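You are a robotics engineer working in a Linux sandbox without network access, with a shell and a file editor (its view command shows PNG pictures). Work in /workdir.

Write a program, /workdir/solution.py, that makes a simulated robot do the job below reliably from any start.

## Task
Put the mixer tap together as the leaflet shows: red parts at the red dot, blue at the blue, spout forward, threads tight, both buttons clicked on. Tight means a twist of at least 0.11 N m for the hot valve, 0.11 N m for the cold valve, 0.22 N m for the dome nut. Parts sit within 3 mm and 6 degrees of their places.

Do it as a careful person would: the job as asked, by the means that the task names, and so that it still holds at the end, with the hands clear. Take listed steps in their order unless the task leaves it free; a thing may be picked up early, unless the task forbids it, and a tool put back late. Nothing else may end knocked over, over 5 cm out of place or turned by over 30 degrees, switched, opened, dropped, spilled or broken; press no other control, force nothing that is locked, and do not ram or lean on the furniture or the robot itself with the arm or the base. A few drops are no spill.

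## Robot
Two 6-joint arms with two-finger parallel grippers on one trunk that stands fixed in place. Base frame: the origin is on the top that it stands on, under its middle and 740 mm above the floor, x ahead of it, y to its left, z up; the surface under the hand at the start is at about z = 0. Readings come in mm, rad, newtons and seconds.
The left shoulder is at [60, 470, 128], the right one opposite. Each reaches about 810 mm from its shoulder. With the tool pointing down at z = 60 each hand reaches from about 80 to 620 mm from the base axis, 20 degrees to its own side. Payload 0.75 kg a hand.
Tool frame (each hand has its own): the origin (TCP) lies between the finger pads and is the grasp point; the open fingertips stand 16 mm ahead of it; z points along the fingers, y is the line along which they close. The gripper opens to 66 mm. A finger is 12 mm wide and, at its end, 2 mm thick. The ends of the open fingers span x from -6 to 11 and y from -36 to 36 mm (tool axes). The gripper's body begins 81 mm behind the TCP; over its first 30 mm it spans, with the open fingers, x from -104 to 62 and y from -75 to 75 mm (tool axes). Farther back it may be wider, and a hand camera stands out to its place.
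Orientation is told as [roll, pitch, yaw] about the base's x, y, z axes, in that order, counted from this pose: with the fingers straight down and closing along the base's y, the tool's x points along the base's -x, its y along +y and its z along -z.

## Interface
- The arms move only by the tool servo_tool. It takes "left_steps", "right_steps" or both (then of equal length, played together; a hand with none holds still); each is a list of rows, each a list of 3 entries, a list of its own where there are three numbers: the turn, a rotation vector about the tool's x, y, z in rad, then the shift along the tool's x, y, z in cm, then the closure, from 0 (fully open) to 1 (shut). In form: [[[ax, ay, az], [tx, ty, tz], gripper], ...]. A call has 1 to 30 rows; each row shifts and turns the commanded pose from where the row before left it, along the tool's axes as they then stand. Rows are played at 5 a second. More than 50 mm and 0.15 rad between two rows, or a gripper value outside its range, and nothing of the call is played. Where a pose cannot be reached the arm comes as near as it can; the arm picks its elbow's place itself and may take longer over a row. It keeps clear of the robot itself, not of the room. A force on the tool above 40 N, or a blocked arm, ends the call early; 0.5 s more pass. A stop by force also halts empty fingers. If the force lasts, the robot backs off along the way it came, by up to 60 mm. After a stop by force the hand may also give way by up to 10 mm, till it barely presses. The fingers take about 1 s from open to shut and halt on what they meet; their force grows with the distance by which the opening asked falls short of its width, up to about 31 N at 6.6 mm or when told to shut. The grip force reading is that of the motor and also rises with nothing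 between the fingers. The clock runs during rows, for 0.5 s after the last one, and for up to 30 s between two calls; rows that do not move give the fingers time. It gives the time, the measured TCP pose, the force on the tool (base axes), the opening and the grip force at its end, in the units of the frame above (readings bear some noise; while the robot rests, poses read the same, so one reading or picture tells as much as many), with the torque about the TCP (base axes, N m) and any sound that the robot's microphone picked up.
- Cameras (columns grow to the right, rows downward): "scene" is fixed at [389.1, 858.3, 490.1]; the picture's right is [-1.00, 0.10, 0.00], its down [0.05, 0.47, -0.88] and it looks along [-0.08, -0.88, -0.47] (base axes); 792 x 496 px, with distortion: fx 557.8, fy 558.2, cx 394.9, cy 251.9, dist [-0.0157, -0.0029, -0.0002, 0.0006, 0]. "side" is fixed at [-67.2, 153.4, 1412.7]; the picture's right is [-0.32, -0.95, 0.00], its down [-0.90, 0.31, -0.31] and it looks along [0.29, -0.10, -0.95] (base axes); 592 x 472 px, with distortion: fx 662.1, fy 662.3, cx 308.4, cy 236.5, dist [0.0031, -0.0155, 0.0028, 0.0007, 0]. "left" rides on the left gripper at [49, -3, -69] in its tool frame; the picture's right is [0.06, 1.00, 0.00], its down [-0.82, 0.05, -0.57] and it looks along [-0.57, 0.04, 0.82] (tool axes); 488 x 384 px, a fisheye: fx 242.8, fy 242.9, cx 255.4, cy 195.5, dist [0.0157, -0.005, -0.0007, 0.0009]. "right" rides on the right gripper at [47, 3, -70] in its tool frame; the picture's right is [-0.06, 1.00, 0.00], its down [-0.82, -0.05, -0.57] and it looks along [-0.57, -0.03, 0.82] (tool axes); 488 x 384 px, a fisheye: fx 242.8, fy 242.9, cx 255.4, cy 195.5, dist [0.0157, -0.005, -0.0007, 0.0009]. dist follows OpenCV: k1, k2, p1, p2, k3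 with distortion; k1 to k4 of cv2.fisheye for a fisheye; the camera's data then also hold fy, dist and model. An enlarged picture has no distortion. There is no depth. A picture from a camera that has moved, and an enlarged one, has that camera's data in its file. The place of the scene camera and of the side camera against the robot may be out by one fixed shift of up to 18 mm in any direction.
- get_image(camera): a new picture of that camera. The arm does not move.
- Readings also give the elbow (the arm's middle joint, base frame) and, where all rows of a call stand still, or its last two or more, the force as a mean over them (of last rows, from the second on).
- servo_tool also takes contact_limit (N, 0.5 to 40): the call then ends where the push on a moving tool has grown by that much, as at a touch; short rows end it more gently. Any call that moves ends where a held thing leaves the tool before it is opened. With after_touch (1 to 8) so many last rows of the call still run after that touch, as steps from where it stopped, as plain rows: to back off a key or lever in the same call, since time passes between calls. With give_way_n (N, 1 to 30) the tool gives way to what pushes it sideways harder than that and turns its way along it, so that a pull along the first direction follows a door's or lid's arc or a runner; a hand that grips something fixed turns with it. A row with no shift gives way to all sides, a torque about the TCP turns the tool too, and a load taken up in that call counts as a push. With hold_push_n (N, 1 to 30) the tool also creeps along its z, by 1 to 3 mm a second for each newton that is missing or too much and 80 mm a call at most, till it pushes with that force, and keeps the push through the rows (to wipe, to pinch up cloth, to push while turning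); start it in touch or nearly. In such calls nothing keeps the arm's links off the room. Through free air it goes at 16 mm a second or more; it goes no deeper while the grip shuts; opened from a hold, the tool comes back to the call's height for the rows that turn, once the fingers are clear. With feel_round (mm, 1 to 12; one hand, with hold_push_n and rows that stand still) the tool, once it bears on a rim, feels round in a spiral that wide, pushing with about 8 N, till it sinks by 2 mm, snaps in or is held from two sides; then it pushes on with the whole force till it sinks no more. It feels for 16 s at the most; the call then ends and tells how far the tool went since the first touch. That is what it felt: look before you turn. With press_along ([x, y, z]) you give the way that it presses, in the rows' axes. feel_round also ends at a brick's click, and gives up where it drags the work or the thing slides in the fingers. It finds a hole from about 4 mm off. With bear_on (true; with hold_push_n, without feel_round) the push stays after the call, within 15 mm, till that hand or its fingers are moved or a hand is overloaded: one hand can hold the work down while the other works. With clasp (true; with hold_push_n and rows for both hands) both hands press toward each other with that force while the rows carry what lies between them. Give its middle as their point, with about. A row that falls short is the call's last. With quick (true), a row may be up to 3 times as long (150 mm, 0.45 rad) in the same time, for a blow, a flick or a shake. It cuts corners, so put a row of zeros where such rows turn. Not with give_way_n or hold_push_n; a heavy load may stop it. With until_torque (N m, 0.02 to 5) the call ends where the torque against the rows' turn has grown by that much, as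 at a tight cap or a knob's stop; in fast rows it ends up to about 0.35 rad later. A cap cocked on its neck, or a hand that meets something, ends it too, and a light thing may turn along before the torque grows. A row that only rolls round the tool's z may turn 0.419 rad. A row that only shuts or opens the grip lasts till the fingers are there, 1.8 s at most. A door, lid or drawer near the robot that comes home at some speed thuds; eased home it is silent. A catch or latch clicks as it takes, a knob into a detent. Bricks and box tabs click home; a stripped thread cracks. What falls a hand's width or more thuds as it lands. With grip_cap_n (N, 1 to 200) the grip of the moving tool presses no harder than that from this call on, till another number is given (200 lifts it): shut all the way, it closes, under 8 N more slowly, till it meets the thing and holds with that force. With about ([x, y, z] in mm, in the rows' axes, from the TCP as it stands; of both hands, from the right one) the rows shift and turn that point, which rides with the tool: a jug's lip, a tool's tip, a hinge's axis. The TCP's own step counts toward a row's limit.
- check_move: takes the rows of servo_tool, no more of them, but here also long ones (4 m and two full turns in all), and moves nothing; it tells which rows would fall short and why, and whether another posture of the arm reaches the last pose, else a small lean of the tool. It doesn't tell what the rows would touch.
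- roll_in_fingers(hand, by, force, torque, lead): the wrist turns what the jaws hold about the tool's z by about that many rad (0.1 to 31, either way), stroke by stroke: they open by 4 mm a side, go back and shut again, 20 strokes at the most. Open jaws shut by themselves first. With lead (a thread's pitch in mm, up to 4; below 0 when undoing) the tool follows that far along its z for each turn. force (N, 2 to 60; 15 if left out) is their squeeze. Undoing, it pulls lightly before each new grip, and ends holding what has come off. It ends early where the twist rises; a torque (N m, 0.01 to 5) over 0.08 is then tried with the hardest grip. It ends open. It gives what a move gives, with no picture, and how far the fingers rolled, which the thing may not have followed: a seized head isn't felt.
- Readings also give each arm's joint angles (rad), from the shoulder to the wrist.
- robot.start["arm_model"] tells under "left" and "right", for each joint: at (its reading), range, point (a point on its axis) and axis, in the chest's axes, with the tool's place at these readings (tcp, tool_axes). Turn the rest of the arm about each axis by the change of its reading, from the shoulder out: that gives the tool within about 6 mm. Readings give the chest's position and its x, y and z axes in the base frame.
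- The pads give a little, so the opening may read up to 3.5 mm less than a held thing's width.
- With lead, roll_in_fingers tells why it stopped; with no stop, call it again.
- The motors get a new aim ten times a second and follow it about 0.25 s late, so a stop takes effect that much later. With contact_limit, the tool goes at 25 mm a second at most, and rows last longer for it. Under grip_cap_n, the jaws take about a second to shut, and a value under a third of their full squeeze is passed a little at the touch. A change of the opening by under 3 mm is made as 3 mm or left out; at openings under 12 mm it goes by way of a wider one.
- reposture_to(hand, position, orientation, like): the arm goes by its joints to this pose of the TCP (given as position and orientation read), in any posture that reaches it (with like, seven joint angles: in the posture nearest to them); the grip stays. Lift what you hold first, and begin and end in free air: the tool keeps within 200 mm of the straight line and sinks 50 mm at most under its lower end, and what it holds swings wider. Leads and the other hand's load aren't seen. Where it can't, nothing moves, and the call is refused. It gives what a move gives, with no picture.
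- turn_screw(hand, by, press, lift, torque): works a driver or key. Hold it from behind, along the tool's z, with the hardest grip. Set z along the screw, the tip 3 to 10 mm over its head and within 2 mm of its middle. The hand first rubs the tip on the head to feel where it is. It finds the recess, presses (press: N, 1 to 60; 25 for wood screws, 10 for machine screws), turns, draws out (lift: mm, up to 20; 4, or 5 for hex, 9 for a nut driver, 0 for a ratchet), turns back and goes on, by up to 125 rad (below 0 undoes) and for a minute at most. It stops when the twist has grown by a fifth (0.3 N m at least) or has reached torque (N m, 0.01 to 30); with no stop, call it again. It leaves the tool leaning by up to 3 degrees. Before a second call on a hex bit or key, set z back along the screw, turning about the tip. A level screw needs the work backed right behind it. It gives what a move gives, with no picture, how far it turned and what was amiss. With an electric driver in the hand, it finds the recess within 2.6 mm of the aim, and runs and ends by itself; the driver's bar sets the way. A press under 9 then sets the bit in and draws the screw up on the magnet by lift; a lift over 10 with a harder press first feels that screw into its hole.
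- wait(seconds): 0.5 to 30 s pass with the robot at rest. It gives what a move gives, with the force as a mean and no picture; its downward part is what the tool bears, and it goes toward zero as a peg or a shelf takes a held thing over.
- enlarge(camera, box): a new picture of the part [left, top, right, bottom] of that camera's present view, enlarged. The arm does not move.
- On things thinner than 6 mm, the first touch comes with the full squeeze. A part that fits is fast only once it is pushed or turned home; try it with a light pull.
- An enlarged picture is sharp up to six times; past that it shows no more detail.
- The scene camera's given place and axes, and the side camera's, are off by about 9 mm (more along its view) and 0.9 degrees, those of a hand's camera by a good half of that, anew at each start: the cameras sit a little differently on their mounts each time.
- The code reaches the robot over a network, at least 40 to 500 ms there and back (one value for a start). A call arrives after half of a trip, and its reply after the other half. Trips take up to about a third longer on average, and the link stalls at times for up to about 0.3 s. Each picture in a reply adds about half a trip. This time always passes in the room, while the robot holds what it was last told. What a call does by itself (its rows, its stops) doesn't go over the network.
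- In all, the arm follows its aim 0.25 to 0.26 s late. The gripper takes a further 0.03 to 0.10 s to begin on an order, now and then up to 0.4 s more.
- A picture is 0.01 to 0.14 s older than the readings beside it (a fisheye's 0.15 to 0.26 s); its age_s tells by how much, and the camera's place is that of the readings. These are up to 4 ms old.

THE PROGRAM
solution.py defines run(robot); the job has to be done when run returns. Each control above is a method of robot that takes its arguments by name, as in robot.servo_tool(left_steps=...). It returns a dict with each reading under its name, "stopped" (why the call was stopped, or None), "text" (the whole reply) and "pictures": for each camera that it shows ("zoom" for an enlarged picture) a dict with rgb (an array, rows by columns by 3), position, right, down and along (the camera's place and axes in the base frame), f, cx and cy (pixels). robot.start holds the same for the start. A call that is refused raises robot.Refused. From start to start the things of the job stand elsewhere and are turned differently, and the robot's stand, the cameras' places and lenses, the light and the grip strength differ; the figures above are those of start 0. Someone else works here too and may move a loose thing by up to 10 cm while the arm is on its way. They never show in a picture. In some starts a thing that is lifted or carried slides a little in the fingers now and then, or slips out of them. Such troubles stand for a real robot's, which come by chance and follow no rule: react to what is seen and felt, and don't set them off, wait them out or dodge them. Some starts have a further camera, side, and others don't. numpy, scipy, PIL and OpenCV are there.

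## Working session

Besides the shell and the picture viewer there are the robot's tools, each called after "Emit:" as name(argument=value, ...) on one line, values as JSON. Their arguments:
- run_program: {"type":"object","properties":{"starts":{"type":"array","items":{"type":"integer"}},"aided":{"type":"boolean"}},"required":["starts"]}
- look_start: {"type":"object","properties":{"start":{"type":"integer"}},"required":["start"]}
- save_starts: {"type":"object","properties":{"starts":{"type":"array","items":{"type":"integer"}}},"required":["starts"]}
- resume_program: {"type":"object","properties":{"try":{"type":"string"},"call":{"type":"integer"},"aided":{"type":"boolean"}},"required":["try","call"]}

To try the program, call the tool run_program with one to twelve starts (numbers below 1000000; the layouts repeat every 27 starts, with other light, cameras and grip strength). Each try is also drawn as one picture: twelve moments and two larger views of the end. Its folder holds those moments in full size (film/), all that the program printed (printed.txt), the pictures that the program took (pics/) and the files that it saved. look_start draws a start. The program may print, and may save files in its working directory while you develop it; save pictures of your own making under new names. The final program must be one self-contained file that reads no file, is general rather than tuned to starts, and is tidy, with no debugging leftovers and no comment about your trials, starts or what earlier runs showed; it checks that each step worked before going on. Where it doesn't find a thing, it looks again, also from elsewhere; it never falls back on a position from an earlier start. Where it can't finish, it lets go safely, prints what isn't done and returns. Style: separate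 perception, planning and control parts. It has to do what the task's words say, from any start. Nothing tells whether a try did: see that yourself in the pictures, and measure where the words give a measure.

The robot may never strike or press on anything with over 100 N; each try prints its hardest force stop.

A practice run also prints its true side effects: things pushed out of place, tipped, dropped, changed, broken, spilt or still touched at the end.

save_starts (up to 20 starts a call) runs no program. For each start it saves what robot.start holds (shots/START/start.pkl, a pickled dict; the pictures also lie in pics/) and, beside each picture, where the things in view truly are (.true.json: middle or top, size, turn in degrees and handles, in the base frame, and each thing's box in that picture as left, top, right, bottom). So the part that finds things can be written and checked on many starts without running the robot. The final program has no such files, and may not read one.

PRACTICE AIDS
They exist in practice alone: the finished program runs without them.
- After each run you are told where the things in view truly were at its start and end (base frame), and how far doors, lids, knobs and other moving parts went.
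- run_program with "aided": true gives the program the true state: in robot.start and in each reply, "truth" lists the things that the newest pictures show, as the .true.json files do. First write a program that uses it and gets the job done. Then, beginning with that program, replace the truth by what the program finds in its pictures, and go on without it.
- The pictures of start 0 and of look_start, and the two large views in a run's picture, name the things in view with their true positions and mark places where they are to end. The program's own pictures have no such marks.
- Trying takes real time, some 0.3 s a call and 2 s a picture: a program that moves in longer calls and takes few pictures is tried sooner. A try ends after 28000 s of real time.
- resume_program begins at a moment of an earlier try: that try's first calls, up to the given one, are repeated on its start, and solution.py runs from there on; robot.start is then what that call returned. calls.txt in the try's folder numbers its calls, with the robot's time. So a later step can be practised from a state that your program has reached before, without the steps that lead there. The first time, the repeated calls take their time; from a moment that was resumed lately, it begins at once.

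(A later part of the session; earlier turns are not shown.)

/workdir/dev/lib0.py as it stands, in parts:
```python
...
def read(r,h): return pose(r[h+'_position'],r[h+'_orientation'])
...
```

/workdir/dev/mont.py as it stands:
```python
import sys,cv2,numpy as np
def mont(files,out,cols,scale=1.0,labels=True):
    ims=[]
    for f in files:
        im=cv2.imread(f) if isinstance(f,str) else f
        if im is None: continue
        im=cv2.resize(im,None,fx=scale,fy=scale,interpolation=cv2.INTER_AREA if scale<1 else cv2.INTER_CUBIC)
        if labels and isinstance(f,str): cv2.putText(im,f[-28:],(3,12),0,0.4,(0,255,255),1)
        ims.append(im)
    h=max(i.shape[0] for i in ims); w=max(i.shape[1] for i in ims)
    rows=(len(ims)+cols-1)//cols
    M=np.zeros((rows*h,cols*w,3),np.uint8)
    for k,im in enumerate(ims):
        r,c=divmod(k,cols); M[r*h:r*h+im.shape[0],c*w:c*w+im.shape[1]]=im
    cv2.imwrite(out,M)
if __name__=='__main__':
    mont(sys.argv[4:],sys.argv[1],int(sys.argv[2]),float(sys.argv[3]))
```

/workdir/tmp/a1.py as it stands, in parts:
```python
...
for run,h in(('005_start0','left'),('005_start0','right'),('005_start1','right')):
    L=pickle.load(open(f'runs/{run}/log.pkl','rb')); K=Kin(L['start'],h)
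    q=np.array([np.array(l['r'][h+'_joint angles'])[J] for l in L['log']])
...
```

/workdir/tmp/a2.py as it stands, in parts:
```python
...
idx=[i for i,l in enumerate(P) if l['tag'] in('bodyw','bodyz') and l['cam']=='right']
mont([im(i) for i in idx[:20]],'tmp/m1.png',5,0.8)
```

Emit:
run_program(starts=[4,5,6], aided=true)

```text
start 4: the program ran to its end; ended at 184 s after 214 calls; force stops 1, the hardest at 48 N; side effects: none; picture: runs/007_start4/film.png
truly, at the start (base frame, mm): tap body middle [371.0, 7.0, 68.0], turned -175.0 degrees; valve shroud middle [323.0, 373.0, 22.0], turned -136.0 degrees; cross handle middle [232.0, 389.0, 18.0], turned 83.0 degrees; glide ring middle [480.0, 321.0, 19.0], turned -90.0 degrees; valve shroud middle [551.0, -305.0, 19.0], turned 61.0 degrees; cross handle middle [267.0, -290.0, 18.0], turned -105.0 degrees; glide ring middle [490.0, -395.0, 19.0], turned -86.0 degrees; check valve middle [365.0, 439.0, 8.0], turned -4.0 degrees; swivel spout middle [352.0, -448.0, 51.0], turned -86.0 degrees; hot valve middle [392.0, 334.0, 19.0], turned -169.0 degrees; hot button middle [98.0, 268.0, 7.0], turned -157.0 degrees; cold valve middle [422.0, -351.0, 19.0], turned -109.0 degrees; cold button middle [162.0, -372.0, 7.0], turned -179.0 degrees; dome nut middle [552.0, 256.0, 21.0], turned -129.0 degrees; drying board middle [383.0, -366.0, 21.0], turned -86.0 degrees; drying board middle [375.0, 285.0, 10.0], turned -90.0 degrees
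truly, at the end (base frame, mm): tap body middle [371.0, 7.0, 68.0], turned -175.0 degrees; valve shroud middle [323.0, 373.0, 22.0], turned -136.0 degrees; cross handle middle [232.0, 389.0, 18.0], turned 83.0 degrees; glide ring middle [480.0, 321.0, 19.0], turned -90.0 degrees; valve shroud middle [551.0, -305.0, 19.0], turned 61.0 degrees; cross handle middle [267.0, -290.0, 18.0], turned -105.0 degrees; glide ring middle [490.0, -395.0, 19.0], turned -86.0 degrees; check valve middle [365.0, 439.0, 8.0], turned -4.0 degrees; swivel spout middle [352.0, -448.0, 51.0], turned -86.0 degrees; hot valve middle [392.0, 334.0, 19.0], turned -169.0 degrees; hot button middle [98.0, 268.0, 7.0], turned -157.0 degrees; cold valve middle [422.0, -351.0, 19.0], turned -109.0 degrees; cold button middle [162.0, -372.0, 7.0], turned -179.0 degrees; dome nut middle [552.0, 256.0, 21.0], turned -129.0 degrees; drying board middle [383.0, -366.0, 21.0], turned -86.0 degrees; drying board middle [375.0, 285.0, 10.0], turned -90.0 degrees
skip cross handle 0 -0.85
skip hot button 0 -0.85
STOPPED stopped in row 4 (right hand): the force on the tool passed its limit at 48 N (the readings are from after the stop); the commanded pose is now the measured one
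skip cold button 0 -0.85
skip dome nut 0 0

start 5: the program ran to its end; ended at 218 s after 227 calls; force stops 5, the hardest at 82 N; side effects: none; picture: runs/007_start5/film.png
truly, at the start (base frame, mm): tap body middle [316.0, -67.0, 68.0], turned 0.0 degrees; valve shroud middle [524.0, 256.0, 22.0], turned -90.0 degrees; cross handle middle [252.0, 213.0, 18.0], turned -131.0 degrees; glide ring middle [480.0, 314.0, 19.0], turned -89.0 degrees; valve shroud middle [481.0, -338.0, 22.0], turned 20.0 degrees; cross handle middle [140.0, -237.0, 10.0], turned 51.0 degrees; glide ring middle [492.0, -396.0, 19.0], turned -90.0 degrees; check valve middle [319.0, 196.0, 32.0], turned -29.0 degrees; swivel spout middle [368.0, -471.0, 36.0], turned 58.0 degrees; hot valve middle [408.0, 340.0, 19.0], turned 115.0 degrees; hot button middle [220.0, 342.0, 15.0], turned -17.0 degrees; cold valve middle [532.0, -337.0, 19.0], turned -23.0 degrees; cold button middle [217.0, -356.0, 9.0], turned -95.0 degrees; dome nut middle [397.0, 404.0, 23.0], turned 65.0 degrees; drying board middle [376.0, 277.0, 10.0], turned -89.0 degrees; drying board middle [386.0, -361.0, 21.0], turned -90.0 degrees
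truly, at the end (base frame, mm): tap body middle [316.0, -67.0, 68.0], turned 0.0 degrees; valve shroud middle [524.0, 256.0, 22.0], turned -90.0 degrees; cross handle middle [252.0, 213.0, 18.0], turned -131.0 degrees; glide ring middle [480.0, 314.0, 19.0], turned -89.0 degrees; valve shroud middle [451.0, -342.0, 22.0], turned 16.0 degrees; cross handle middle [140.0, -237.0, 10.0], turned 51.0 degrees; glide ring middle [458.0, -400.0, 19.0], turned -93.0 degrees; check valve middle [319.0, 196.0, 32.0], turned -29.0 degrees; swivel spout middle [333.0, -501.0, 20.0], turned -20.0 degrees; hot valve middle [408.0, 340.0, 19.0], turned 115.0 degrees; hot button middle [220.0, 342.0, 15.0], turned -17.0 degrees; cold valve middle [548.0, -352.0, 11.0], turned -48.0 degrees; cold button middle [188.0, -352.0, 9.0], turned -93.0 degrees; dome nut middle [397.0, 404.0, 23.0], turned 65.0 degrees; yellow towel middle [284.0, 696.0, 14.0], its own corners [[178.0, 568.0, 1.0], [369.0, 578.0, 2.0], [381.0, 819.0, 1.0], [187.0, 813.0, 1.0]], 33% lying open; drying board middle [355.0, -358.0, 21.0], turned -93.0 degrees
skip valve shroud 0 0
STOPPED stopped in row 4 (right hand): the force on the tool passed its limit at 82 N (the readings are from after the stop); the commanded pose is now the measured one
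STOPPED stopped in row 4 (right hand): the force on the tool passed its limit at 48 N (the readings are from after the stop); the commanded pose is now the measured one
skip glide ring 0 -0.85
STOPPED stopped in row 4 (left hand): the force on the tool passed its limit at 44 N (the readings are from after the stop); the commanded pose is now the measured one
skip hot valve 0 -0.85
skip hot button 0 -0.85
STOPPED stopped in row 4 (right hand): the force on the tool passed its limit at 40 N (the readings are from after the stop); the commanded pose is now the measured one
skip cold button 0 -0.85
STOPPED stopped in row 4 (left hand): the force on the tool passed its limit at 48 N (the readings are from after the stop); the commanded pose is now the measured one

start 6: the program ran to its end; ended at 112 s after 141 calls; force stops 3, the hardest at 63 N; side effects: none; picture: runs/007_start6/film.png
truly, at the start (base frame, mm): tap body middle [361.0, 76.0, 68.0], turned -88.0 degrees; valve shroud middle [447.0, 500.0, 22.0], turned -89.0 degrees; cross handle middle [270.0, 322.0, 18.0], turned -35.0 degrees; glide ring middle [488.0, 425.0, 19.0], turned -91.0 degrees; valve shroud middle [478.0, -267.0, 22.0], turned -165.0 degrees; cross handle middle [174.0, -172.0, 10.0], turned 161.0 degrees; glide ring middle [500.0, -326.0, 19.0], turned -91.0 degrees; check valve middle [378.0, 286.0, 32.0], turned -100.0 degrees; swivel spout middle [339.0, -387.0, 19.0], turned -74.0 degrees; hot valve middle [548.0, 387.0, 12.0], turned -38.0 degrees; hot button middle [203.0, 452.0, 7.0], turned -69.0 degrees; cold valve middle [387.0, -270.0, 19.0], turned -76.0 degrees; cold button middle [308.0, -289.0, 15.0], turned -39.0 degrees; dome nut middle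 [429.0, 278.0, 25.0], turned 172.0 degrees; drying board middle [395.0, -288.0, 21.0], turned -91.0 degrees; drying board middle [382.0, 390.0, 10.0], turned -91.0 degrees
truly, at the end (base frame, mm): tap body middle [361.0, 76.0, 68.0], turned -88.0 degrees; valve shroud middle [462.0, 494.0, 22.0], turned -89.0 degrees; cross handle middle [286.0, 315.0, 18.0], turned -35.0 degrees; glide ring middle [503.0, 419.0, 19.0], turned -90.0 degrees; valve shroud middle [478.0, -267.0, 22.0], turned -165.0 degrees; cross handle middle [173.0, -173.0, 10.0], turned 145.0 degrees; glide ring middle [500.0, -326.0, 19.0], turned -91.0 degrees; check valve middle [394.0, 279.0, 32.0], turned -100.0 degrees; swivel spout middle [339.0, -387.0, 19.0], turned -74.0 degrees; hot valve middle [572.0, 385.0, 11.0], turned -1.0 degrees; hot button middle [203.0, 452.0, 7.0], turned -69.0 degrees; cold valve middle [387.0, -270.0, 19.0], turned -76.0 degrees; cold button middle [308.0, -289.0, 15.0], turned -39.0 degrees; dome nut middle [445.0, 272.0, 25.0], turned 173.0 degrees; drying board middle [398.0, 384.0, 10.0], turned -90.0 degrees; drying board middle [395.0, -288.0, 21.0], turned -91.0 degrees
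STOPPED stopped in row 4 (right hand): the force on the tool passed its limit at 63 N (the readings are from after the stop); the commanded pose is now the measured one
skip glide ring 0 0
skip glide ring 0.8 0
skip glide ring 0 -0.5
skip glide ring -0.6 -0.5
skip check valve 0.8 0
skip check valve 0 -0.5
skip check valve 0 -0.85
skip swivel spout 0 0
skip swivel spout 0.8 0
skip swivel spout 0 -0.5
skip swivel spout -0.6 -0.5
skip swivel spout 0 -0.85
STOPPED stopped in row 7 (left hand): the force on the tool passed its limit at 42 N (the readings are from after the stop); the commanded pose is now the measured one
STOPPED stopped in row 2 (left hand): the force on the tool passed its limit at 57 N (the readings are from after the stop); the commanded pose is now the measured one
skip hot button 0.8 0
skip hot button 0 -0.5
skip hot button -0.6 -0.5
skip hot button 0 -0.85
skip cold valve 0 0
skip cold valve 0.8 0
skip cold valve 0 -0.5
skip cold valve -0.6 -0.5
skip cold valve 0 -0.85
skip cold button 0 0
skip cold button 0.8 0
skip cold button 0 -0.5
skip cold button -0.6 -0.5
skip cold button 0 -0.85
skip dome nut 0 0
skip dome nut 0.8 0
skip dome nut 0 -0.5
skip dome nut -0.6 -0.5
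skip dome nut 0 -0.85
```

```bash
cd /workdir; cat > tmp/a3.py <<'E'
import sys; sys.path.insert(0,'dev')
from lib0 import *; from mont import mont
run=sys.argv[1]; names=sys.argv[2].split(','); sc=float(sys.argv[3]); cols=int(sys.argv[4])
L=pickle.load(open(f'runs/{run}/log.pkl','rb'))['log']
P=[l for l in L if l['kind']=='pic']
def im(i):
    a=P[i]['pic']['rgb'][:,:,::-1].copy(); a=cv2.resize(a,None,fx=488/a.shape[0],fy=488/a.shape[0])[:,:488].copy(); cv2.putText(a,f"{i} {P[i]['cam']}",(3,15),0,0.6,(0,255,255),1); return a
idx=[i for n in names for i,l in enumerate(P) if l['tag']==n]
mont([im(i) for i in idx],'tmp/m1.png',cols,sc)
E
python3 tmp/a3.py 007_start4 "hot valve,check valve,swivel spout,cross handle" 0.66 6
```

```text
(no output)
```

View /workdir/tmp/m1.png

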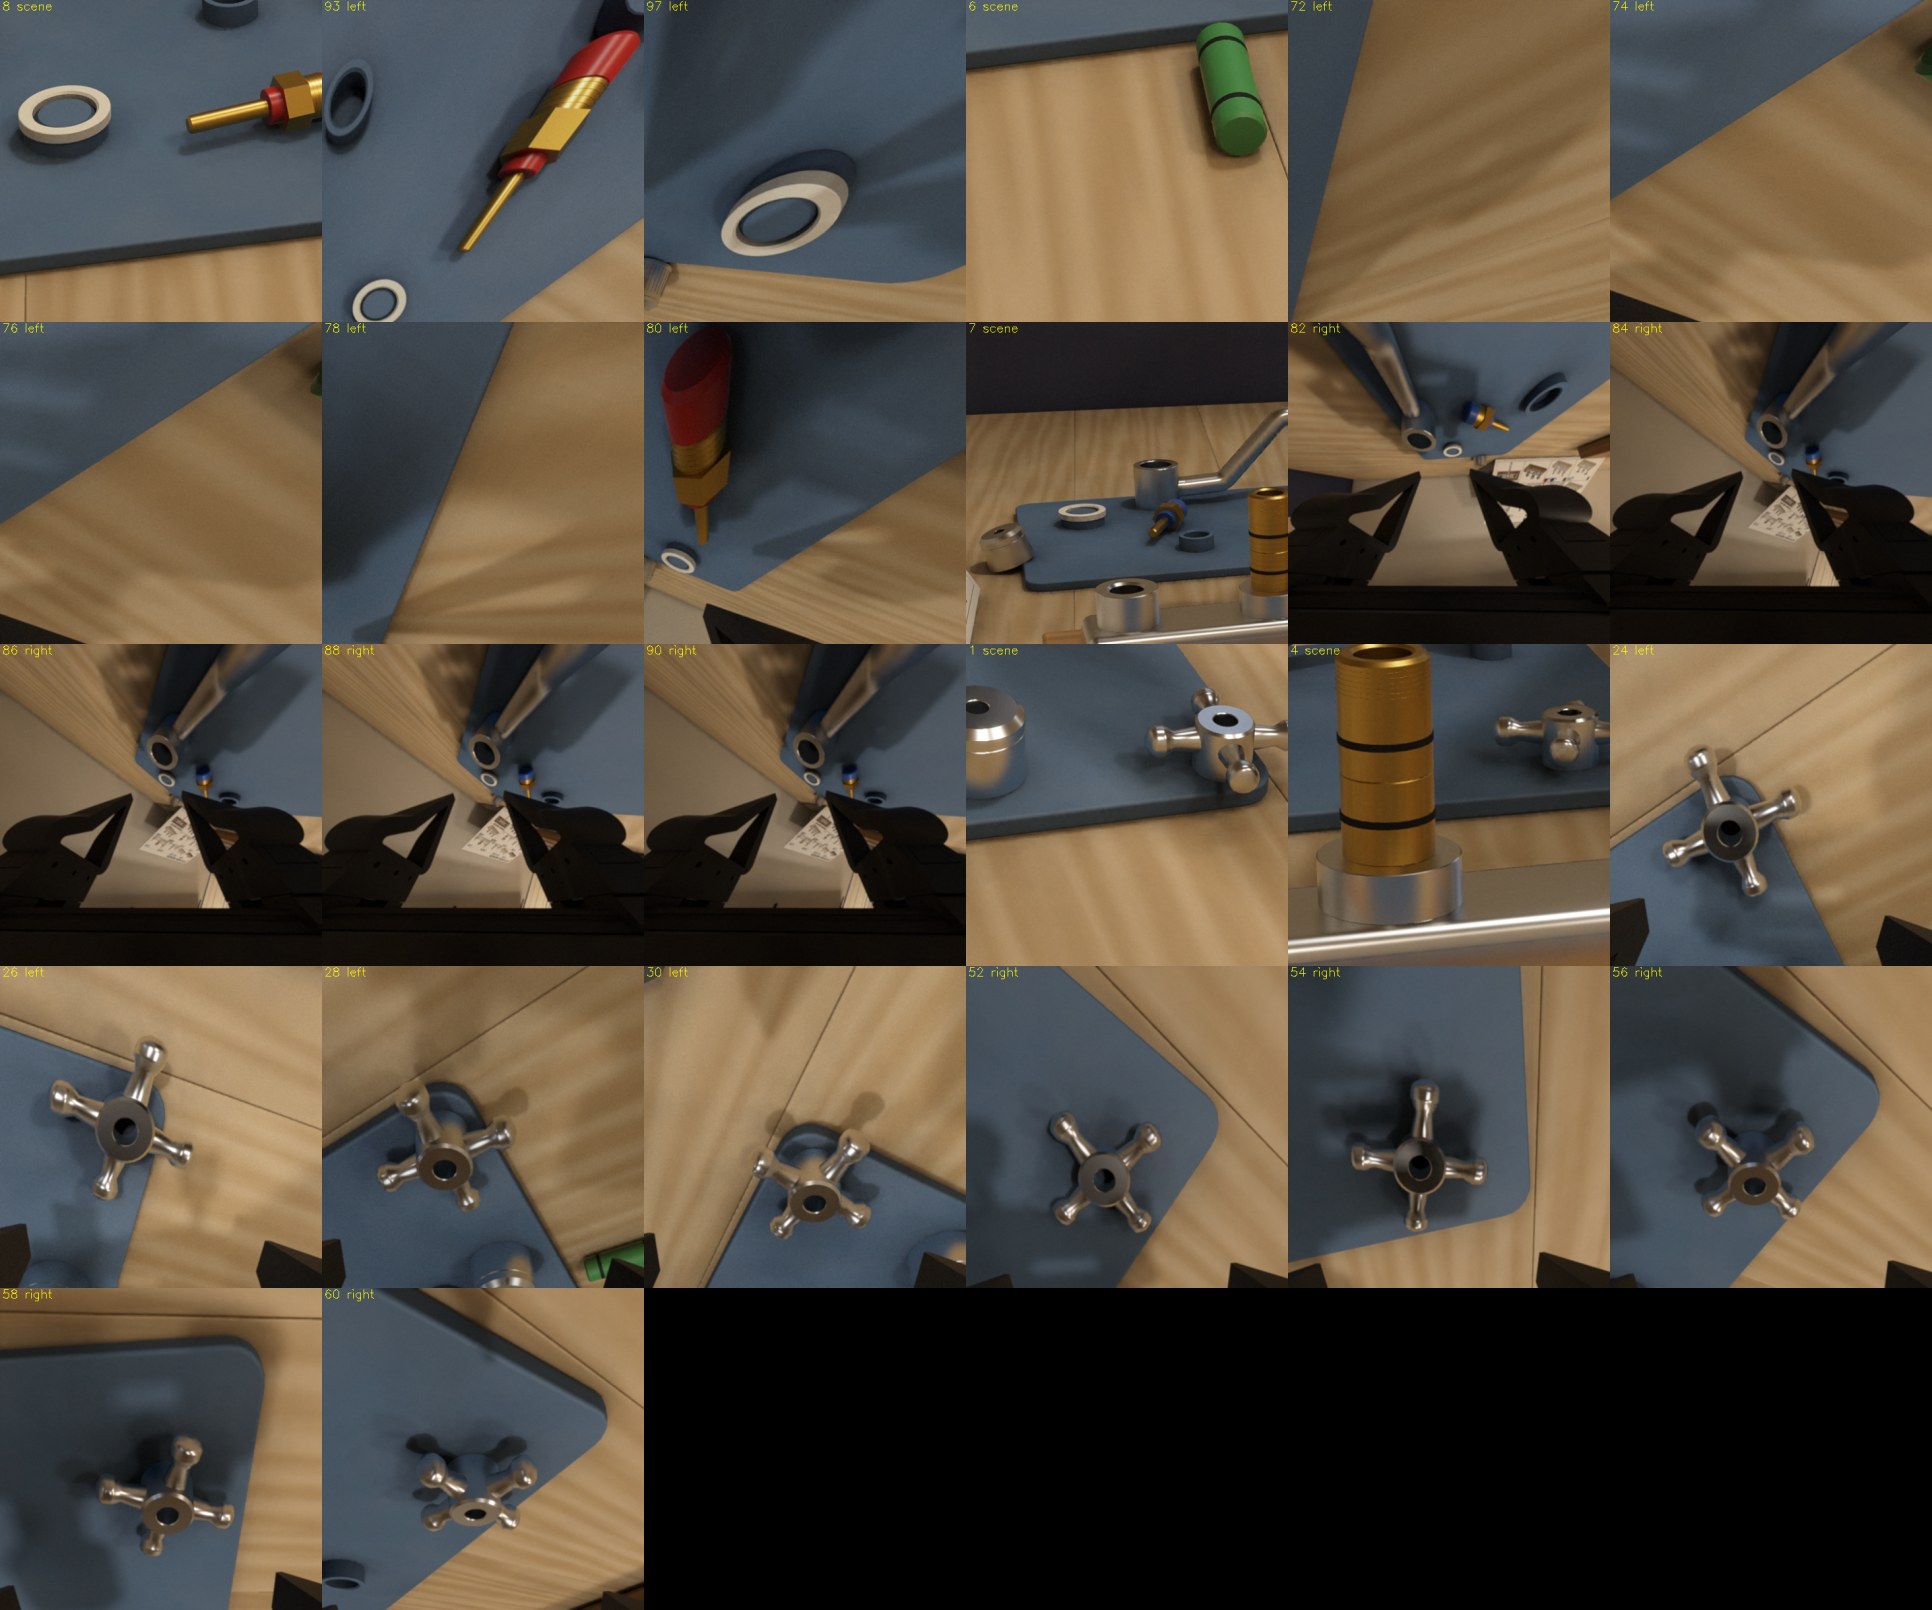

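```bash
cd /workdir; python3 tmp/a3.py 007_start4 "valve shroud,glide ring" 0.6 6; cp tmp/m1.png tmp/m2.png; cat > tmp/a4.py <<'E'
import sys; sys.path.insert(0,'dev')
from lib0 import *; from mont import mont
ims=[]
for run in('007_start4','007_start5','007_start6'):
    L=pickle.load(open(f'runs/{run}/log.pkl','rb'))['log']
    P=[l for l in L if l['kind']=='pic']
    for i,l in enumerate(P):
        if l['cam']=='scene' and run!='007_start4' and l['tag'] in('check valve','swivel spout','hot valve','hot button','cold button','dome nut'):
            a=l['pic']['rgb'][:,:,::-1].copy(); a=cv2.resize(a,None,fx=488/a.shape[0],fy=488/a.shape[0])[:,:488].copy(); cv2.putText(a,f"{run} {i}",(3,15),0,0.6,(0,255,255),1); ims.append(a)
mont(ims,'tmp/m1.png',4,0.9)
E
python3 tmp/a4.py
```

```text
(no output)
```

View /workdir/tmp/m1.png

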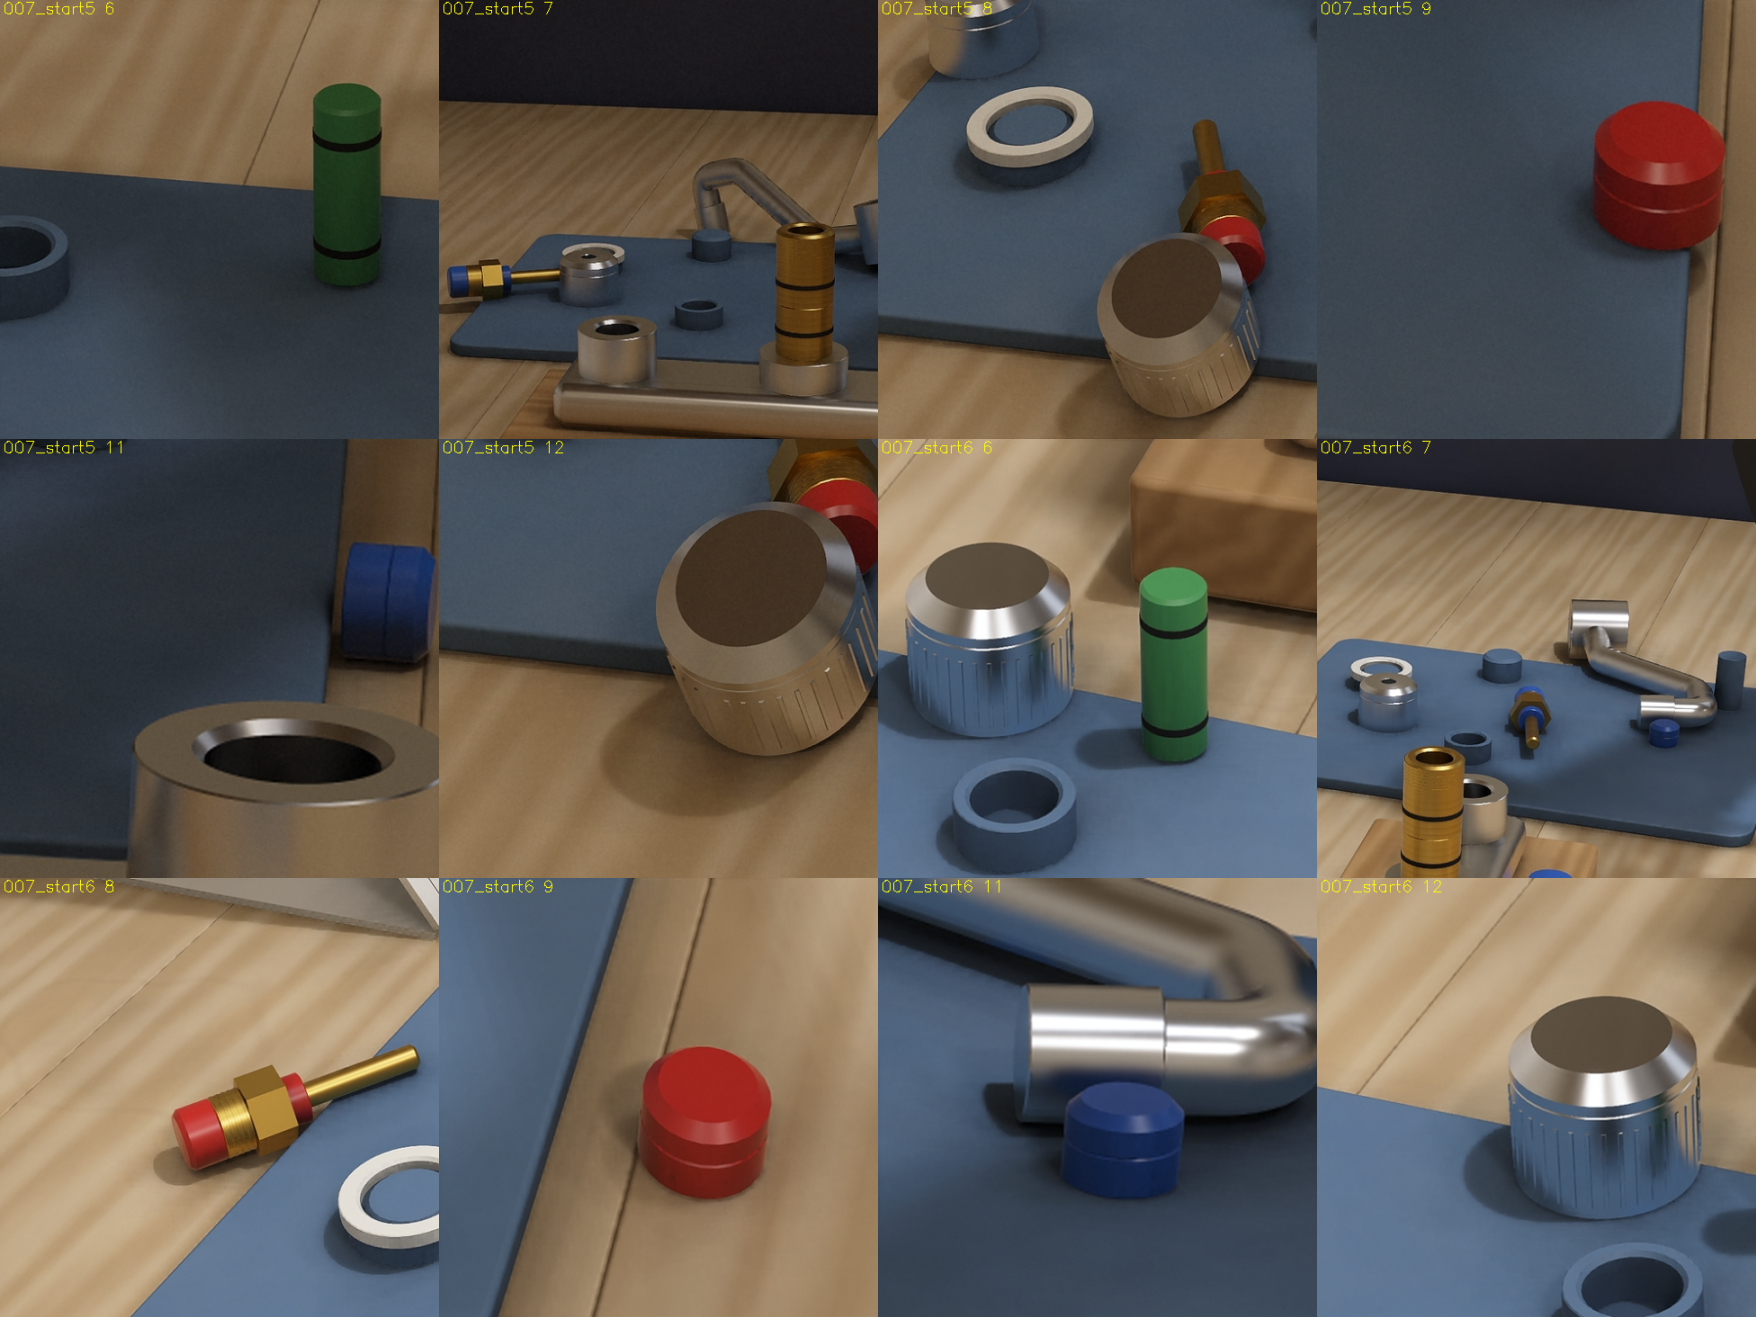

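```bash
cd /workdir; mkdir -p src; cat > src/a_geom.py <<'E'
import cv2
import numpy as np
from scipy.spatial import ConvexHull
from scipy.spatial.transform import Rotation

cv2.setNumThreads(1)

# ======================================================================================
# Geometry
# ======================================================================================

EX, EY, EZ = np.eye(3)
TOOL_DOWN = np.diag([-1.0, 1.0, -1.0])


def unit(v):
    v = np.asarray(v, float)
    return v / (np.linalg.norm(v, axis=-1, keepdims=True) + 1e-12)


def norm(v):
    return float(np.linalg.norm(v))


def wrap(angle, period=2 * np.pi):
    return (angle + period / 2) % period - period / 2


def rot(vector):
    return cv2.Rodrigues(np.array(vector, float))[0]


def rotvec(matrix):
    return Rotation.from_matrix(matrix[:3, :3]).as_rotvec()


def frame(rotation=None, position=(0, 0, 0)):
    pose = np.eye(4)
    if rotation is not None:
        pose[:3, :3] = rotation[:3, :3]
    pose[:3, 3] = position
    return pose


def shift(x=0.0, y=0.0, z=0.0):
    return frame(None, (x, y, z))


def turn(vector):
    return frame(rot(vector))


def inverse(pose):
    return frame(pose[:3, :3].T, -pose[:3, :3].T @ pose[:3, 3])


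def apply(pose, points):
    return np.asarray(points, float) @ pose[:3, :3].T + pose[:3, 3]


def moved(pose, offset):
    return frame(pose, pose[:3, 3] + offset)


def along(z, position=(0, 0, 0), x=None):
    """A frame with this z axis, and its x axis as near as can be to x."""
    z = unit(z)
    if x is None or norm(np.cross(x, z)) < 1e-6:
        x = EX if abs(z[0]) < 0.9 else EY
    y = unit(np.cross(z, x))
    return frame(np.column_stack([np.cross(y, z), y, z]), position)


def angle_between(a, b):
    return float(np.arctan2(norm(np.cross(a, b)), np.dot(a, b)))


def heading(vector):
    return float(np.arctan2(vector[1], vector[0]))


def level(angle):
    return np.array([np.cos(angle), np.sin(angle), 0.0])


def difference(a, b):
    """Shift and turn, in the outer axes, that take pose a to pose b."""
    return np.r_[b[:3, 3] - a[:3, 3], rotvec(b[:3, :3] @ a[:3, :3].T)]


def nudged(pose, step):
    return frame(rot(step[3:]) @ pose[:3, :3], pose[:3, 3] + step[:3])


class Shape:
    """A rigid model: cone frusta and convex hulls, with the edges that show on them."""

    def __init__(self, spacing=1.5):
        self.spacing = spacing
        self.frusta = np.zeros((0, 9))
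        self.hulls = []
        self.edges = np.zeros((0, 10))
        self.flanks = np.zeros((0, 10))

    def _add_edges(self, points, tangents, outward, weight):
        count = len(points)
        rows = np.column_stack([points, np.broadcast_to(tangents, (count, 3)),
                                np.broadcast_to(outward, (count, 3)), np.full(count, weight)])
        self.edges = np.vstack([self.edges, rows])

    def circle(self, radius, z, pose=np.eye(4), outward=(0.0, 1.0), weight=1.0):
        count = 8 * max(2, round(2 * np.pi * round(radius) / self.spacing / 8))
        angles = np.arange(count) * 2 * np.pi / count
        radial = np.column_stack([np.cos(angles), np.sin(angles), 0 * angles])
        axes = pose[:3, :3].T
        self._add_edges(apply(pose, radial * radius + EZ * z), np.cross(EZ, radial) @ axes,
                        (radial * outward[0] + EZ * outward[1]) @ axes, weight)
        return self

    def line(self, a, b, outward, weight=1.0, count=None):
        a, b = np.array(a, float), np.array(b, float)
        count = count or max(1, round(norm(b - a) / self.spacing))
        share = (np.arange(count)[:, None] + 0.5) / count
        self._add_edges(a + share * (b - a), unit(b - a), unit(outward), weight)
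        return self

    def lathe(self, profile, pose=np.eye(4), rims=None, weight=1.0):
        """A turned solid. The profile lists (radius, z) upward; rims names its sharp corners."""
        profile = np.array(profile, float)
        outline = np.vstack([[0, profile[0, 1]], profile, [0, profile[-1, 1]]])
        normals = unit(np.diff(outline, axis=0)[:, ::-1] * [1, -1])
        for k in range(len(profile)) if rims is None else rims:
            self.circle(*profile[k], pose, unit(normals[k] + normals[k + 1]), weight)
        for (r0, z0), (r1, z1) in zip(profile, profile[1:]):
            if z1 - z0 < 1e-6:
                continue
            origin, axis = apply(pose, EZ * z0), pose[:3, 2]
            self.frusta = np.vstack([self.frusta, np.r_[origin, axis, z1 - z0, r0, r1]])
            count = max(1, round(np.hypot(z1 - z0, r1 - r0) / self.spacing))
            for share in (np.arange(count) + 0.5) / count:
                for side in (-1, 1):
                    row = np.r_[origin + axis * share * (z1 - z0), axis, r0 + share * (r1 - r0),
                                (r1 - r0) / (z1 - z0), side, weight]
                    self.flanks = np.vstack([self.flanks, row])
        return self

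    def rod(self, a, b, radius, weight=1.0):
        a, b = np.array(a, float), np.array(b, float)
        return self.lathe([(radius, 0), (radius, norm(b - a))], along(b - a, a), (), weight)

    def hull(self, points):
        self.hulls.append(np.unique(ConvexHull(points).equations.round(6), axis=0))
        return self

    def prism(self, corners, z0, z1, top=1.0, sides=1.0, bottom=1.0):
        """An upright prism on corners listed anticlockwise, with weights for its edges."""
        corners = np.column_stack([corners, np.zeros(len(corners))])
        self.hull(np.vstack([corners + EZ * z0, corners + EZ * z1]))
        faces = unit(np.cross(np.roll(corners, -1, 0) - corners, EZ))
        for k, (a, b) in enumerate(zip(corners, np.roll(corners, -1, 0))):
            if top:
                self.line(a + EZ * z1, b + EZ * z1, faces[k] + EZ, top)
            if bottom:
                self.line(a + EZ * z0, b + EZ * z0, faces[k] - EZ, bottom)
            if sides:
                self.line(a + EZ * z0, a + EZ * z1, faces[k] + faces[k - 1], sides)
        return self

    def include(self, other, pose=np.eye(4), weight=1.0):
        """Adds another shape; with no weight it only hides what lies behind it."""
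        axes, back = pose[:3, :3].T, inverse(pose)
        frusta, edges, flanks = other.frusta.copy(), other.edges.copy(), other.flanks.copy()
        for rows in (frusta, edges, flanks):
            rows[:, :3], rows[:, 3:6] = apply(pose, rows[:, :3]), rows[:, 3:6] @ axes
        edges[:, 6:9] = edges[:, 6:9] @ axes
        edges[:, 9] *= weight
        flanks[:, 9] *= weight
        self.frusta = np.vstack([self.frusta, frusta])
        self.hulls += [planes @ back for planes in other.hulls]
        if weight:
            self.edges = np.vstack([self.edges, edges])
            self.flanks = np.vstack([self.flanks, flanks])
        return self

    def hides(self, points, eye):
        """Which of the points lie behind this shape, seen from the eye."""
        rays = eye - points
        hidden = np.zeros(len(points), bool)
        if len(self.frusta):
            origin, axis = self.frusta[:, :3], self.frusta[:, 3:6]
            length, r0, r1 = self.frusta[:, 6:].T
            z = points @ axis.T - (origin * axis).sum(1)
            dz = rays @ axis.T
            dz[np.abs(dz) < 1e-9] = 1e-9
            t0, t1 = -z / dz, (length - z) / dz
            near, far = np.maximum(np.minimum(t0, t1), 0), np.minimum(np.maximum(t0, t1), 1)
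            slope = (r1 - r0) / length
            radius, growth = r0 + slope * z, slope * dz
            a = (rays * rays).sum(1)[:, None] - dz * dz - growth * growth
            b = (points * rays).sum(1)[:, None] - rays @ origin.T - z * dz - radius * growth
            c = ((points * points).sum(1)[:, None] - 2 * points @ origin.T + (origin * origin).sum(1)
                 - z * z - radius * radius)
            inside = np.zeros(z.shape, bool)
            for t in (near, far, np.clip(-b / np.maximum(a, 1e-9), near, far)):
                inside |= (a * t + 2 * b) * t + c < 0
            hidden |= (inside & (near < far)).any(1)
        for planes in self.hulls:
            height, rate = points @ planes[:, :3].T + planes[:, 3], rays @ planes[:, :3].T
            rate[np.abs(rate) < 1e-9] = 1e-9
            t = -height / rate
            hidden |= np.where(rate < 0, t, 0).max(1).clip(0) < np.where(rate > 0, t, 1).min(1).clip(None, 1)
        return hidden

    def outline(self, eye):
        """All edge and silhouette samples: points, tangents, lifted test points, weights."""
        centre, axis = self.flanks[:, :3], self.flanks[:, 3:6]
        radius, slope, side, weight = self.flanks[:, 6:].T
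        height = ((eye - centre) * axis).sum(1)
        across = eye - centre - axis * height[:, None]
        cosine = (radius + slope * height) / (np.linalg.norm(across, axis=1) + 1e-9)
        weight = weight * (np.abs(cosine) < 0.97)
        cosine = cosine.clip(-1, 1)[:, None]
        across = unit(across)
        radial = across * cosine + np.cross(axis, across) * side[:, None] * np.sqrt(1 - cosine ** 2)
        points = np.vstack([self.edges[:, :3], centre + radial * radius[:, None]])
        tangents = np.vstack([self.edges[:, 3:6], unit(axis + radial * slope[:, None])])
        outward = np.vstack([self.edges[:, 6:9], radial])
        return points, tangents, points + 0.25 * outward, np.r_[self.edges[:, 9], weight]
E
cat > src/b_pic.py <<'E'
# ======================================================================================
# Perception: pictures and edge fitting
# ======================================================================================

class Picture:
    """One picture, with the best known pose of its camera in the room."""

    def __init__(self, data, pose=None):
        self.rgb = np.ascontiguousarray(data["rgb"])
        self.height, self.width = self.rgb.shape[:2]
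        self.focal = np.array([data["f"], data.get("fy", data["f"])])
        self.centre = np.array([data["cx"], data["cy"]])
        self.fisheye = data["dist"] if data.get("model") == "fisheye" else None
        axes = np.column_stack([data["right"], data["down"], data["along"]])
        self.told = frame(Rotation.from_matrix(axes).as_matrix(), data["position"])
        self.pose = self.told if pose is None else pose
        self.screen = None
        self._tones = {}

    def project(self, points):
        """Pixels of points given in the camera's frame."""
        if self.fisheye is None:
            return points[..., :2] / np.maximum(points[..., 2:], 1e-3) * self.focal + self.centre
        radius = np.linalg.norm(points[..., :2], axis=-1, keepdims=True) + 1e-9
        return points[..., :2] / radius * self._bend(np.arctan2(radius, points[..., 2:])) * self.focal + self.centre

    def _bend(self, angle):
        k, square = self.fisheye, angle * angle
        return angle * (1 + square * (k[0] + square * (k[1] + square * (k[2] + square * k[3]))))

    def pixels(self, points):
        return self.project(apply(inverse(self.pose), points))

    def rays(self, pixels):
        """Directions in the room of these pixels."""
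        plane = (np.asarray(pixels, float) - self.centre) / self.focal
        if self.fisheye is None:
            rays = np.concatenate([plane, np.ones_like(plane[..., :1])], -1)
        else:
            angle = bent = np.linalg.norm(plane, axis=-1, keepdims=True) + 1e-9
            for _ in range(4):
                angle = angle + bent - self._bend(angle)
            rays = np.concatenate([plane / bent * np.sin(angle), np.cos(angle)], -1)
        return unit(rays) @ self.pose[:3, :3].T

    def on_plane(self, pixels, z):
        rays = self.rays(pixels)
        return self.pose[:3, 3] + rays * ((z - self.pose[2, 3]) / np.minimum(rays[..., 2:], -1e-3))

    def contains(self, pixels, margin=3):
        return ((pixels >= margin) & (pixels < [self.width - margin, self.height - margin])).all(-1)

    def tones(self, blur):
        """Log brightness and two log colour ratios, so that edges count alike in light and shade."""
        if blur not in self._tones:
            logs = np.log(cv2.GaussianBlur(self.rgb.astype(np.float32), (0, 0), blur) + 14)
            mix = np.array([[0.33, 0.34, 0.33], [0.9, 0.0, -0.9], [-0.6, 1.2, -0.6]], np.float32)
            self._tones[blur] = cv2.transform(logs, mix)
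        return self._tones[blur]


def sample(image, pixels):
    grid = np.ascontiguousarray(pixels, np.float32)
    return cv2.remap(image, grid, None, cv2.INTER_LINEAR, borderMode=cv2.BORDER_REPLICATE)


class Contour:
    """The samples of a shape's outline that one picture shows, and the edges found across them."""

    def __init__(self, picture, shape, pose, screens=()):
        self.picture = picture
        self.to_camera = inverse(picture.pose)
        local = self.to_camera @ pose
        eye = inverse(local)[:3, 3]
        points, tangents, lifted, weights = shape.outline(eye)
        seen = apply(local, points)
        keep = np.flatnonzero((weights > 0) & (seen[:, 2] > 10) & picture.contains(picture.project(seen)))
        keep = keep[~shape.hides(lifted[keep], eye)]
        self.unscreened = len(keep)
        for screen in filter(None, (picture.screen, *screens)):
            keep = keep[~screen.hides(apply(pose, lifted[keep]), picture.pose[:3, 3])]
        seen, tangents = seen[keep], tangents[keep] @ local[:3, :3].T
        self.index, self.points = keep, points[keep]
        self.pixels = picture.project(seen)
        self.range = np.linalg.norm(seen, axis=1)
        self.planes = unit(np.cross(seen, tangents))
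        run = picture.project(seen + 0.1 * tangents) - self.pixels
        self.tangents = unit(run)
        self.normals = self.tangents[:, ::-1] * [1, -1]
        self.gain = 10 * ((picture.project(seen + 0.1 * self.planes) - self.pixels) * self.normals).sum(1)
        self.weights = weights[keep] * np.minimum(10 * np.linalg.norm(run, axis=1) / (np.abs(self.gain) + 1e-9), 1)

    def search(self, reach, blur):
        """Finds the edges within reach pixels of each sample."""
        step = max(0.5, 0.6 * blur)
        count = int(reach / step) + 2
        offsets = np.arange(-count, count + 1) * step
        line = self.pixels[:, None] + offsets[None, :, None] * self.normals[:, None]
        tones = self.picture.tones(blur)
        lanes = [sample(tones, line + k * (1 + blur) * self.tangents[:, None]) for k in (-1, 0, 1)]
        profile = sum(lanes) / 3
        rise = np.linalg.norm(profile[:, 2:] - profile[:, :-2], axis=2) / (2 * step)
        sideways = np.linalg.norm(lanes[2] - lanes[0], axis=2)[:, 1:-1] / (2 + 2 * blur)
        before, peak, after = rise[:, :-2], rise[:, 1:-1], rise[:, 2:]
        contrast = (peak - 1.2 * sideways[:, 1:-1]).clip(0) * (blur + 0.7) * 2.5
        self.strength = ((peak > before) & (peak >= after)) * contrast ** 2 / (contrast ** 2 + 0.1 ** 2)
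        self.offsets = offsets[2:-2] + step * 0.5 * (before - after) / np.minimum(before + after - 2 * peak, -1e-9)
        return self

    def misfit(self, pose):
        """How far each sample has gone along its normal at this pose, and the rates of that."""
        room = apply(pose, self.points)
        scale = self.gain[:, None] * self.planes
        gone = (scale * apply(self.to_camera, room)).sum(1)
        pull = scale @ self.to_camera[:3, :3]
        return gone, np.hstack([pull, np.cross(room - pose[:3, 3], pull)])

    def match(self, gone, sigma):
        """The likeliest edge for each sample, and the trust in it."""
        errors = self.offsets - gone[:, None]
        likely = self.strength * np.exp(-0.5 * np.minimum((errors / sigma) ** 2, 50))
        best = likely.argmax(1)[:, None]
        return np.take_along_axis(errors, best, 1)[:, 0], np.take_along_axis(likely, best, 1)[:, 0]


class Fit:
    """A shape's pose, how much of its outline the pictures bear out, and how firmly they fix it."""

    def __init__(self, pose, score=0.0, support=0.0, information=None):
        self.pose, self.score, self.support = pose, score, support
        self.information = np.zeros((6, 6)) if information is None else information


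def firmness(position_mm, turn_deg):
    """Information matrix of a guess with these standard errors along the room's axes."""
    return np.diag(1 / np.r_[np.broadcast_to(position_mm, 3), np.radians(np.broadcast_to(turn_deg, 3))] ** 2)


def fit_shape(pictures, shape, pose, prior, sigmas=(6, 3, 1.5, 1), screens=(), anchor=None):
    """Moves the shape till its outline lies on the pictures' edges, from coarse to fine."""
    anchor = pose if anchor is None else anchor
    for sigma in sigmas:
        contours = [Contour(picture, shape, pose, screens) for picture in pictures]
        contours = [c.search(2.5 * sigma + 1, 0.7 if sigma < 2.5 else 1.2 if sigma < 5 else 2.0)
                    for c in contours if len(c.points) > 5]
        if not contours:
            return Fit(pose)
        for _ in range(4):
            information, pull, support, total = np.zeros((6, 6)), np.zeros(6), 0.0, 1e-9
            for contour in contours:
                gone, rates = contour.misfit(pose)
                errors, trust = contour.match(gone, sigma)
                weighted = rates.T * (trust * contour.weights / (2 * sigma) ** 2)
                information += weighted @ rates
                pull += weighted @ errors
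                support += trust @ contour.weights
                total += contour.weights.sum()
            pose = nudged(pose, np.linalg.solve(information + prior, pull + prior @ difference(pose, anchor)))
    return Fit(pose, support / total, support, information)
E
cat > dev/core.py <<'E'
"""development loader: runs the source parts in one namespace"""
import glob,pickle,sys,os
os.environ.setdefault('OPENBLAS_NUM_THREADS','1')
for _f in sorted(glob.glob(os.environ.get('SRC','/workdir/src')+'/*.py')): exec(compile(open(_f).read(),_f,'exec'),globals())
from mont import mont
np.set_printoptions(precision=2,suppress=True,linewidth=170)
def draw(pic,items,scale=1,im=None,text=None,crop=None):
    if im is None: im=cv2.resize(pic.rgb[:,:,::-1],None,fx=scale,fy=scale,interpolation=cv2.INTER_CUBIC)
    for k,(shape,pose) in enumerate(items):
        c=Contour(pic,shape,pose)
        for u in (c.pixels+0.5)*scale-0.5: cv2.circle(im,(int(round(u[0]*16)),int(round(u[1]*16))),10,[(0,255,0),(255,0,255),(0,255,255),(255,255,0)][k%4],-1,cv2.LINE_AA,4)
    if text: cv2.putText(im,text,(3,15),0,0.5,(0,255,255),1)
    return im
def loadlog(run): return pickle.load(open(f'/workdir/runs/{run}/log.pkl','rb'))
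def calibrate_dims(build,dims,groups,free,sigmas=(3,2,1.5,1,1),prior=None,screens=()):
    """groups: list of [pictures, pose]; joint least squares over dims and poses"""
    prior=firmness(30,10) if prior is None else prior
    for sigma in sigmas:
        S=build(dims); P=[build({**dims,k:dims[k]+1e-3}) for k in free]
        H=np.eye(len(free))*0.3; g=np.zeros(len(free)); sc=[]; keep=[]
        for G in groups:
            f=fit_shape(G[0],S,G[1],prior,(sigma,)); G[1]=f.pose; sc.append(f.score)
            A=prior.copy(); B=np.zeros((6,len(free))); a=np.zeros(6)
            for pic in G[0]:
                c=Contour(pic,S,G[1])
                if len(c.points)<6: continue
                c.search(2.5*sigma+1,0.7); gone,Jp=c.misfit(G[1]); e,w=c.match(gone,sigma); w=w*c.weights/(2*sigma)**2
                eye=inverse(inverse(pic.pose)@G[1])[:3,3]; base=S.outline(eye)[0]
                D=[]
                for p in P:
                    o=p.outline(eye)[0]
                    D.append((((o-base)[c.index]*1e3@G[1][:3,:3].T)*Jp[:,:3]).sum(1) if o.shape==base.shape else np.zeros(len(e)))
                D=np.array(D).T
                A+=(Jp.T*w)@Jp; B+=(Jp.T*w)@D; a+=(Jp.T*w)@e; H+=(D.T*w)@D; g+=(D.T*w)@e
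            Ai=np.linalg.inv(A); H-=B.T@Ai@B; g-=B.T@Ai@a; keep.append((Ai,B,a))
        d=np.linalg.solve(H,g)
        for k,x in zip(free,d): dims[k]+=x
        for G,(Ai,B,a) in zip(groups,keep): G[1]=nudged(G[1],Ai@(a-B@d))
    print('score',np.round(sc,2)); print({k:f'{dims[k]:.2f}±{s:.2f}' for k,s in zip(free,np.sqrt(np.diag(np.linalg.inv(H))))})
    return dims
E
cat > tmp/b1.py <<'E'
import sys; sys.path.insert(0,'dev')
from core import *
L=loadlog('006_start20')['log']; P=[l for l in L if l['kind']=='pic']
a=[cv2.resize(P[i]['pic']['rgb'][:,:,::-1],None,fx=1,fy=1) for i in (1,3,5,4)]
mont(a,'tmp/m1.png',2,1.1)
for i in (1,3): print({k:v for k,v in P[i]['pic'].items() if k!='rgb'},a[0].shape)
E
python3 tmp/b1.py
```

```text
{'position': array([   1.3, 1158. ,  643.8]), 'right': array([-0.96, -0.29,  0.  ]), 'down': array([-0.13,  0.42, -0.9 ]), 'along': array([ 0.26, -0.86, -0.44]), 'f': 2074.4, 'cx': 341.5, 'cy': 250.3, 'age_s': 0.032} (498, 792, 3)
{'position': array([ 179.1,   -1.4, 1099. ]), 'right': array([-0.04, -1.  ,  0.  ]), 'down': array([-0.99,  0.04, -0.15]), 'along': array([ 0.15, -0.01, -0.99]), 'f': 1555.8, 'cx': 315.0, 'cy': 199.9, 'age_s': 0.019} (498, 792, 3)
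```

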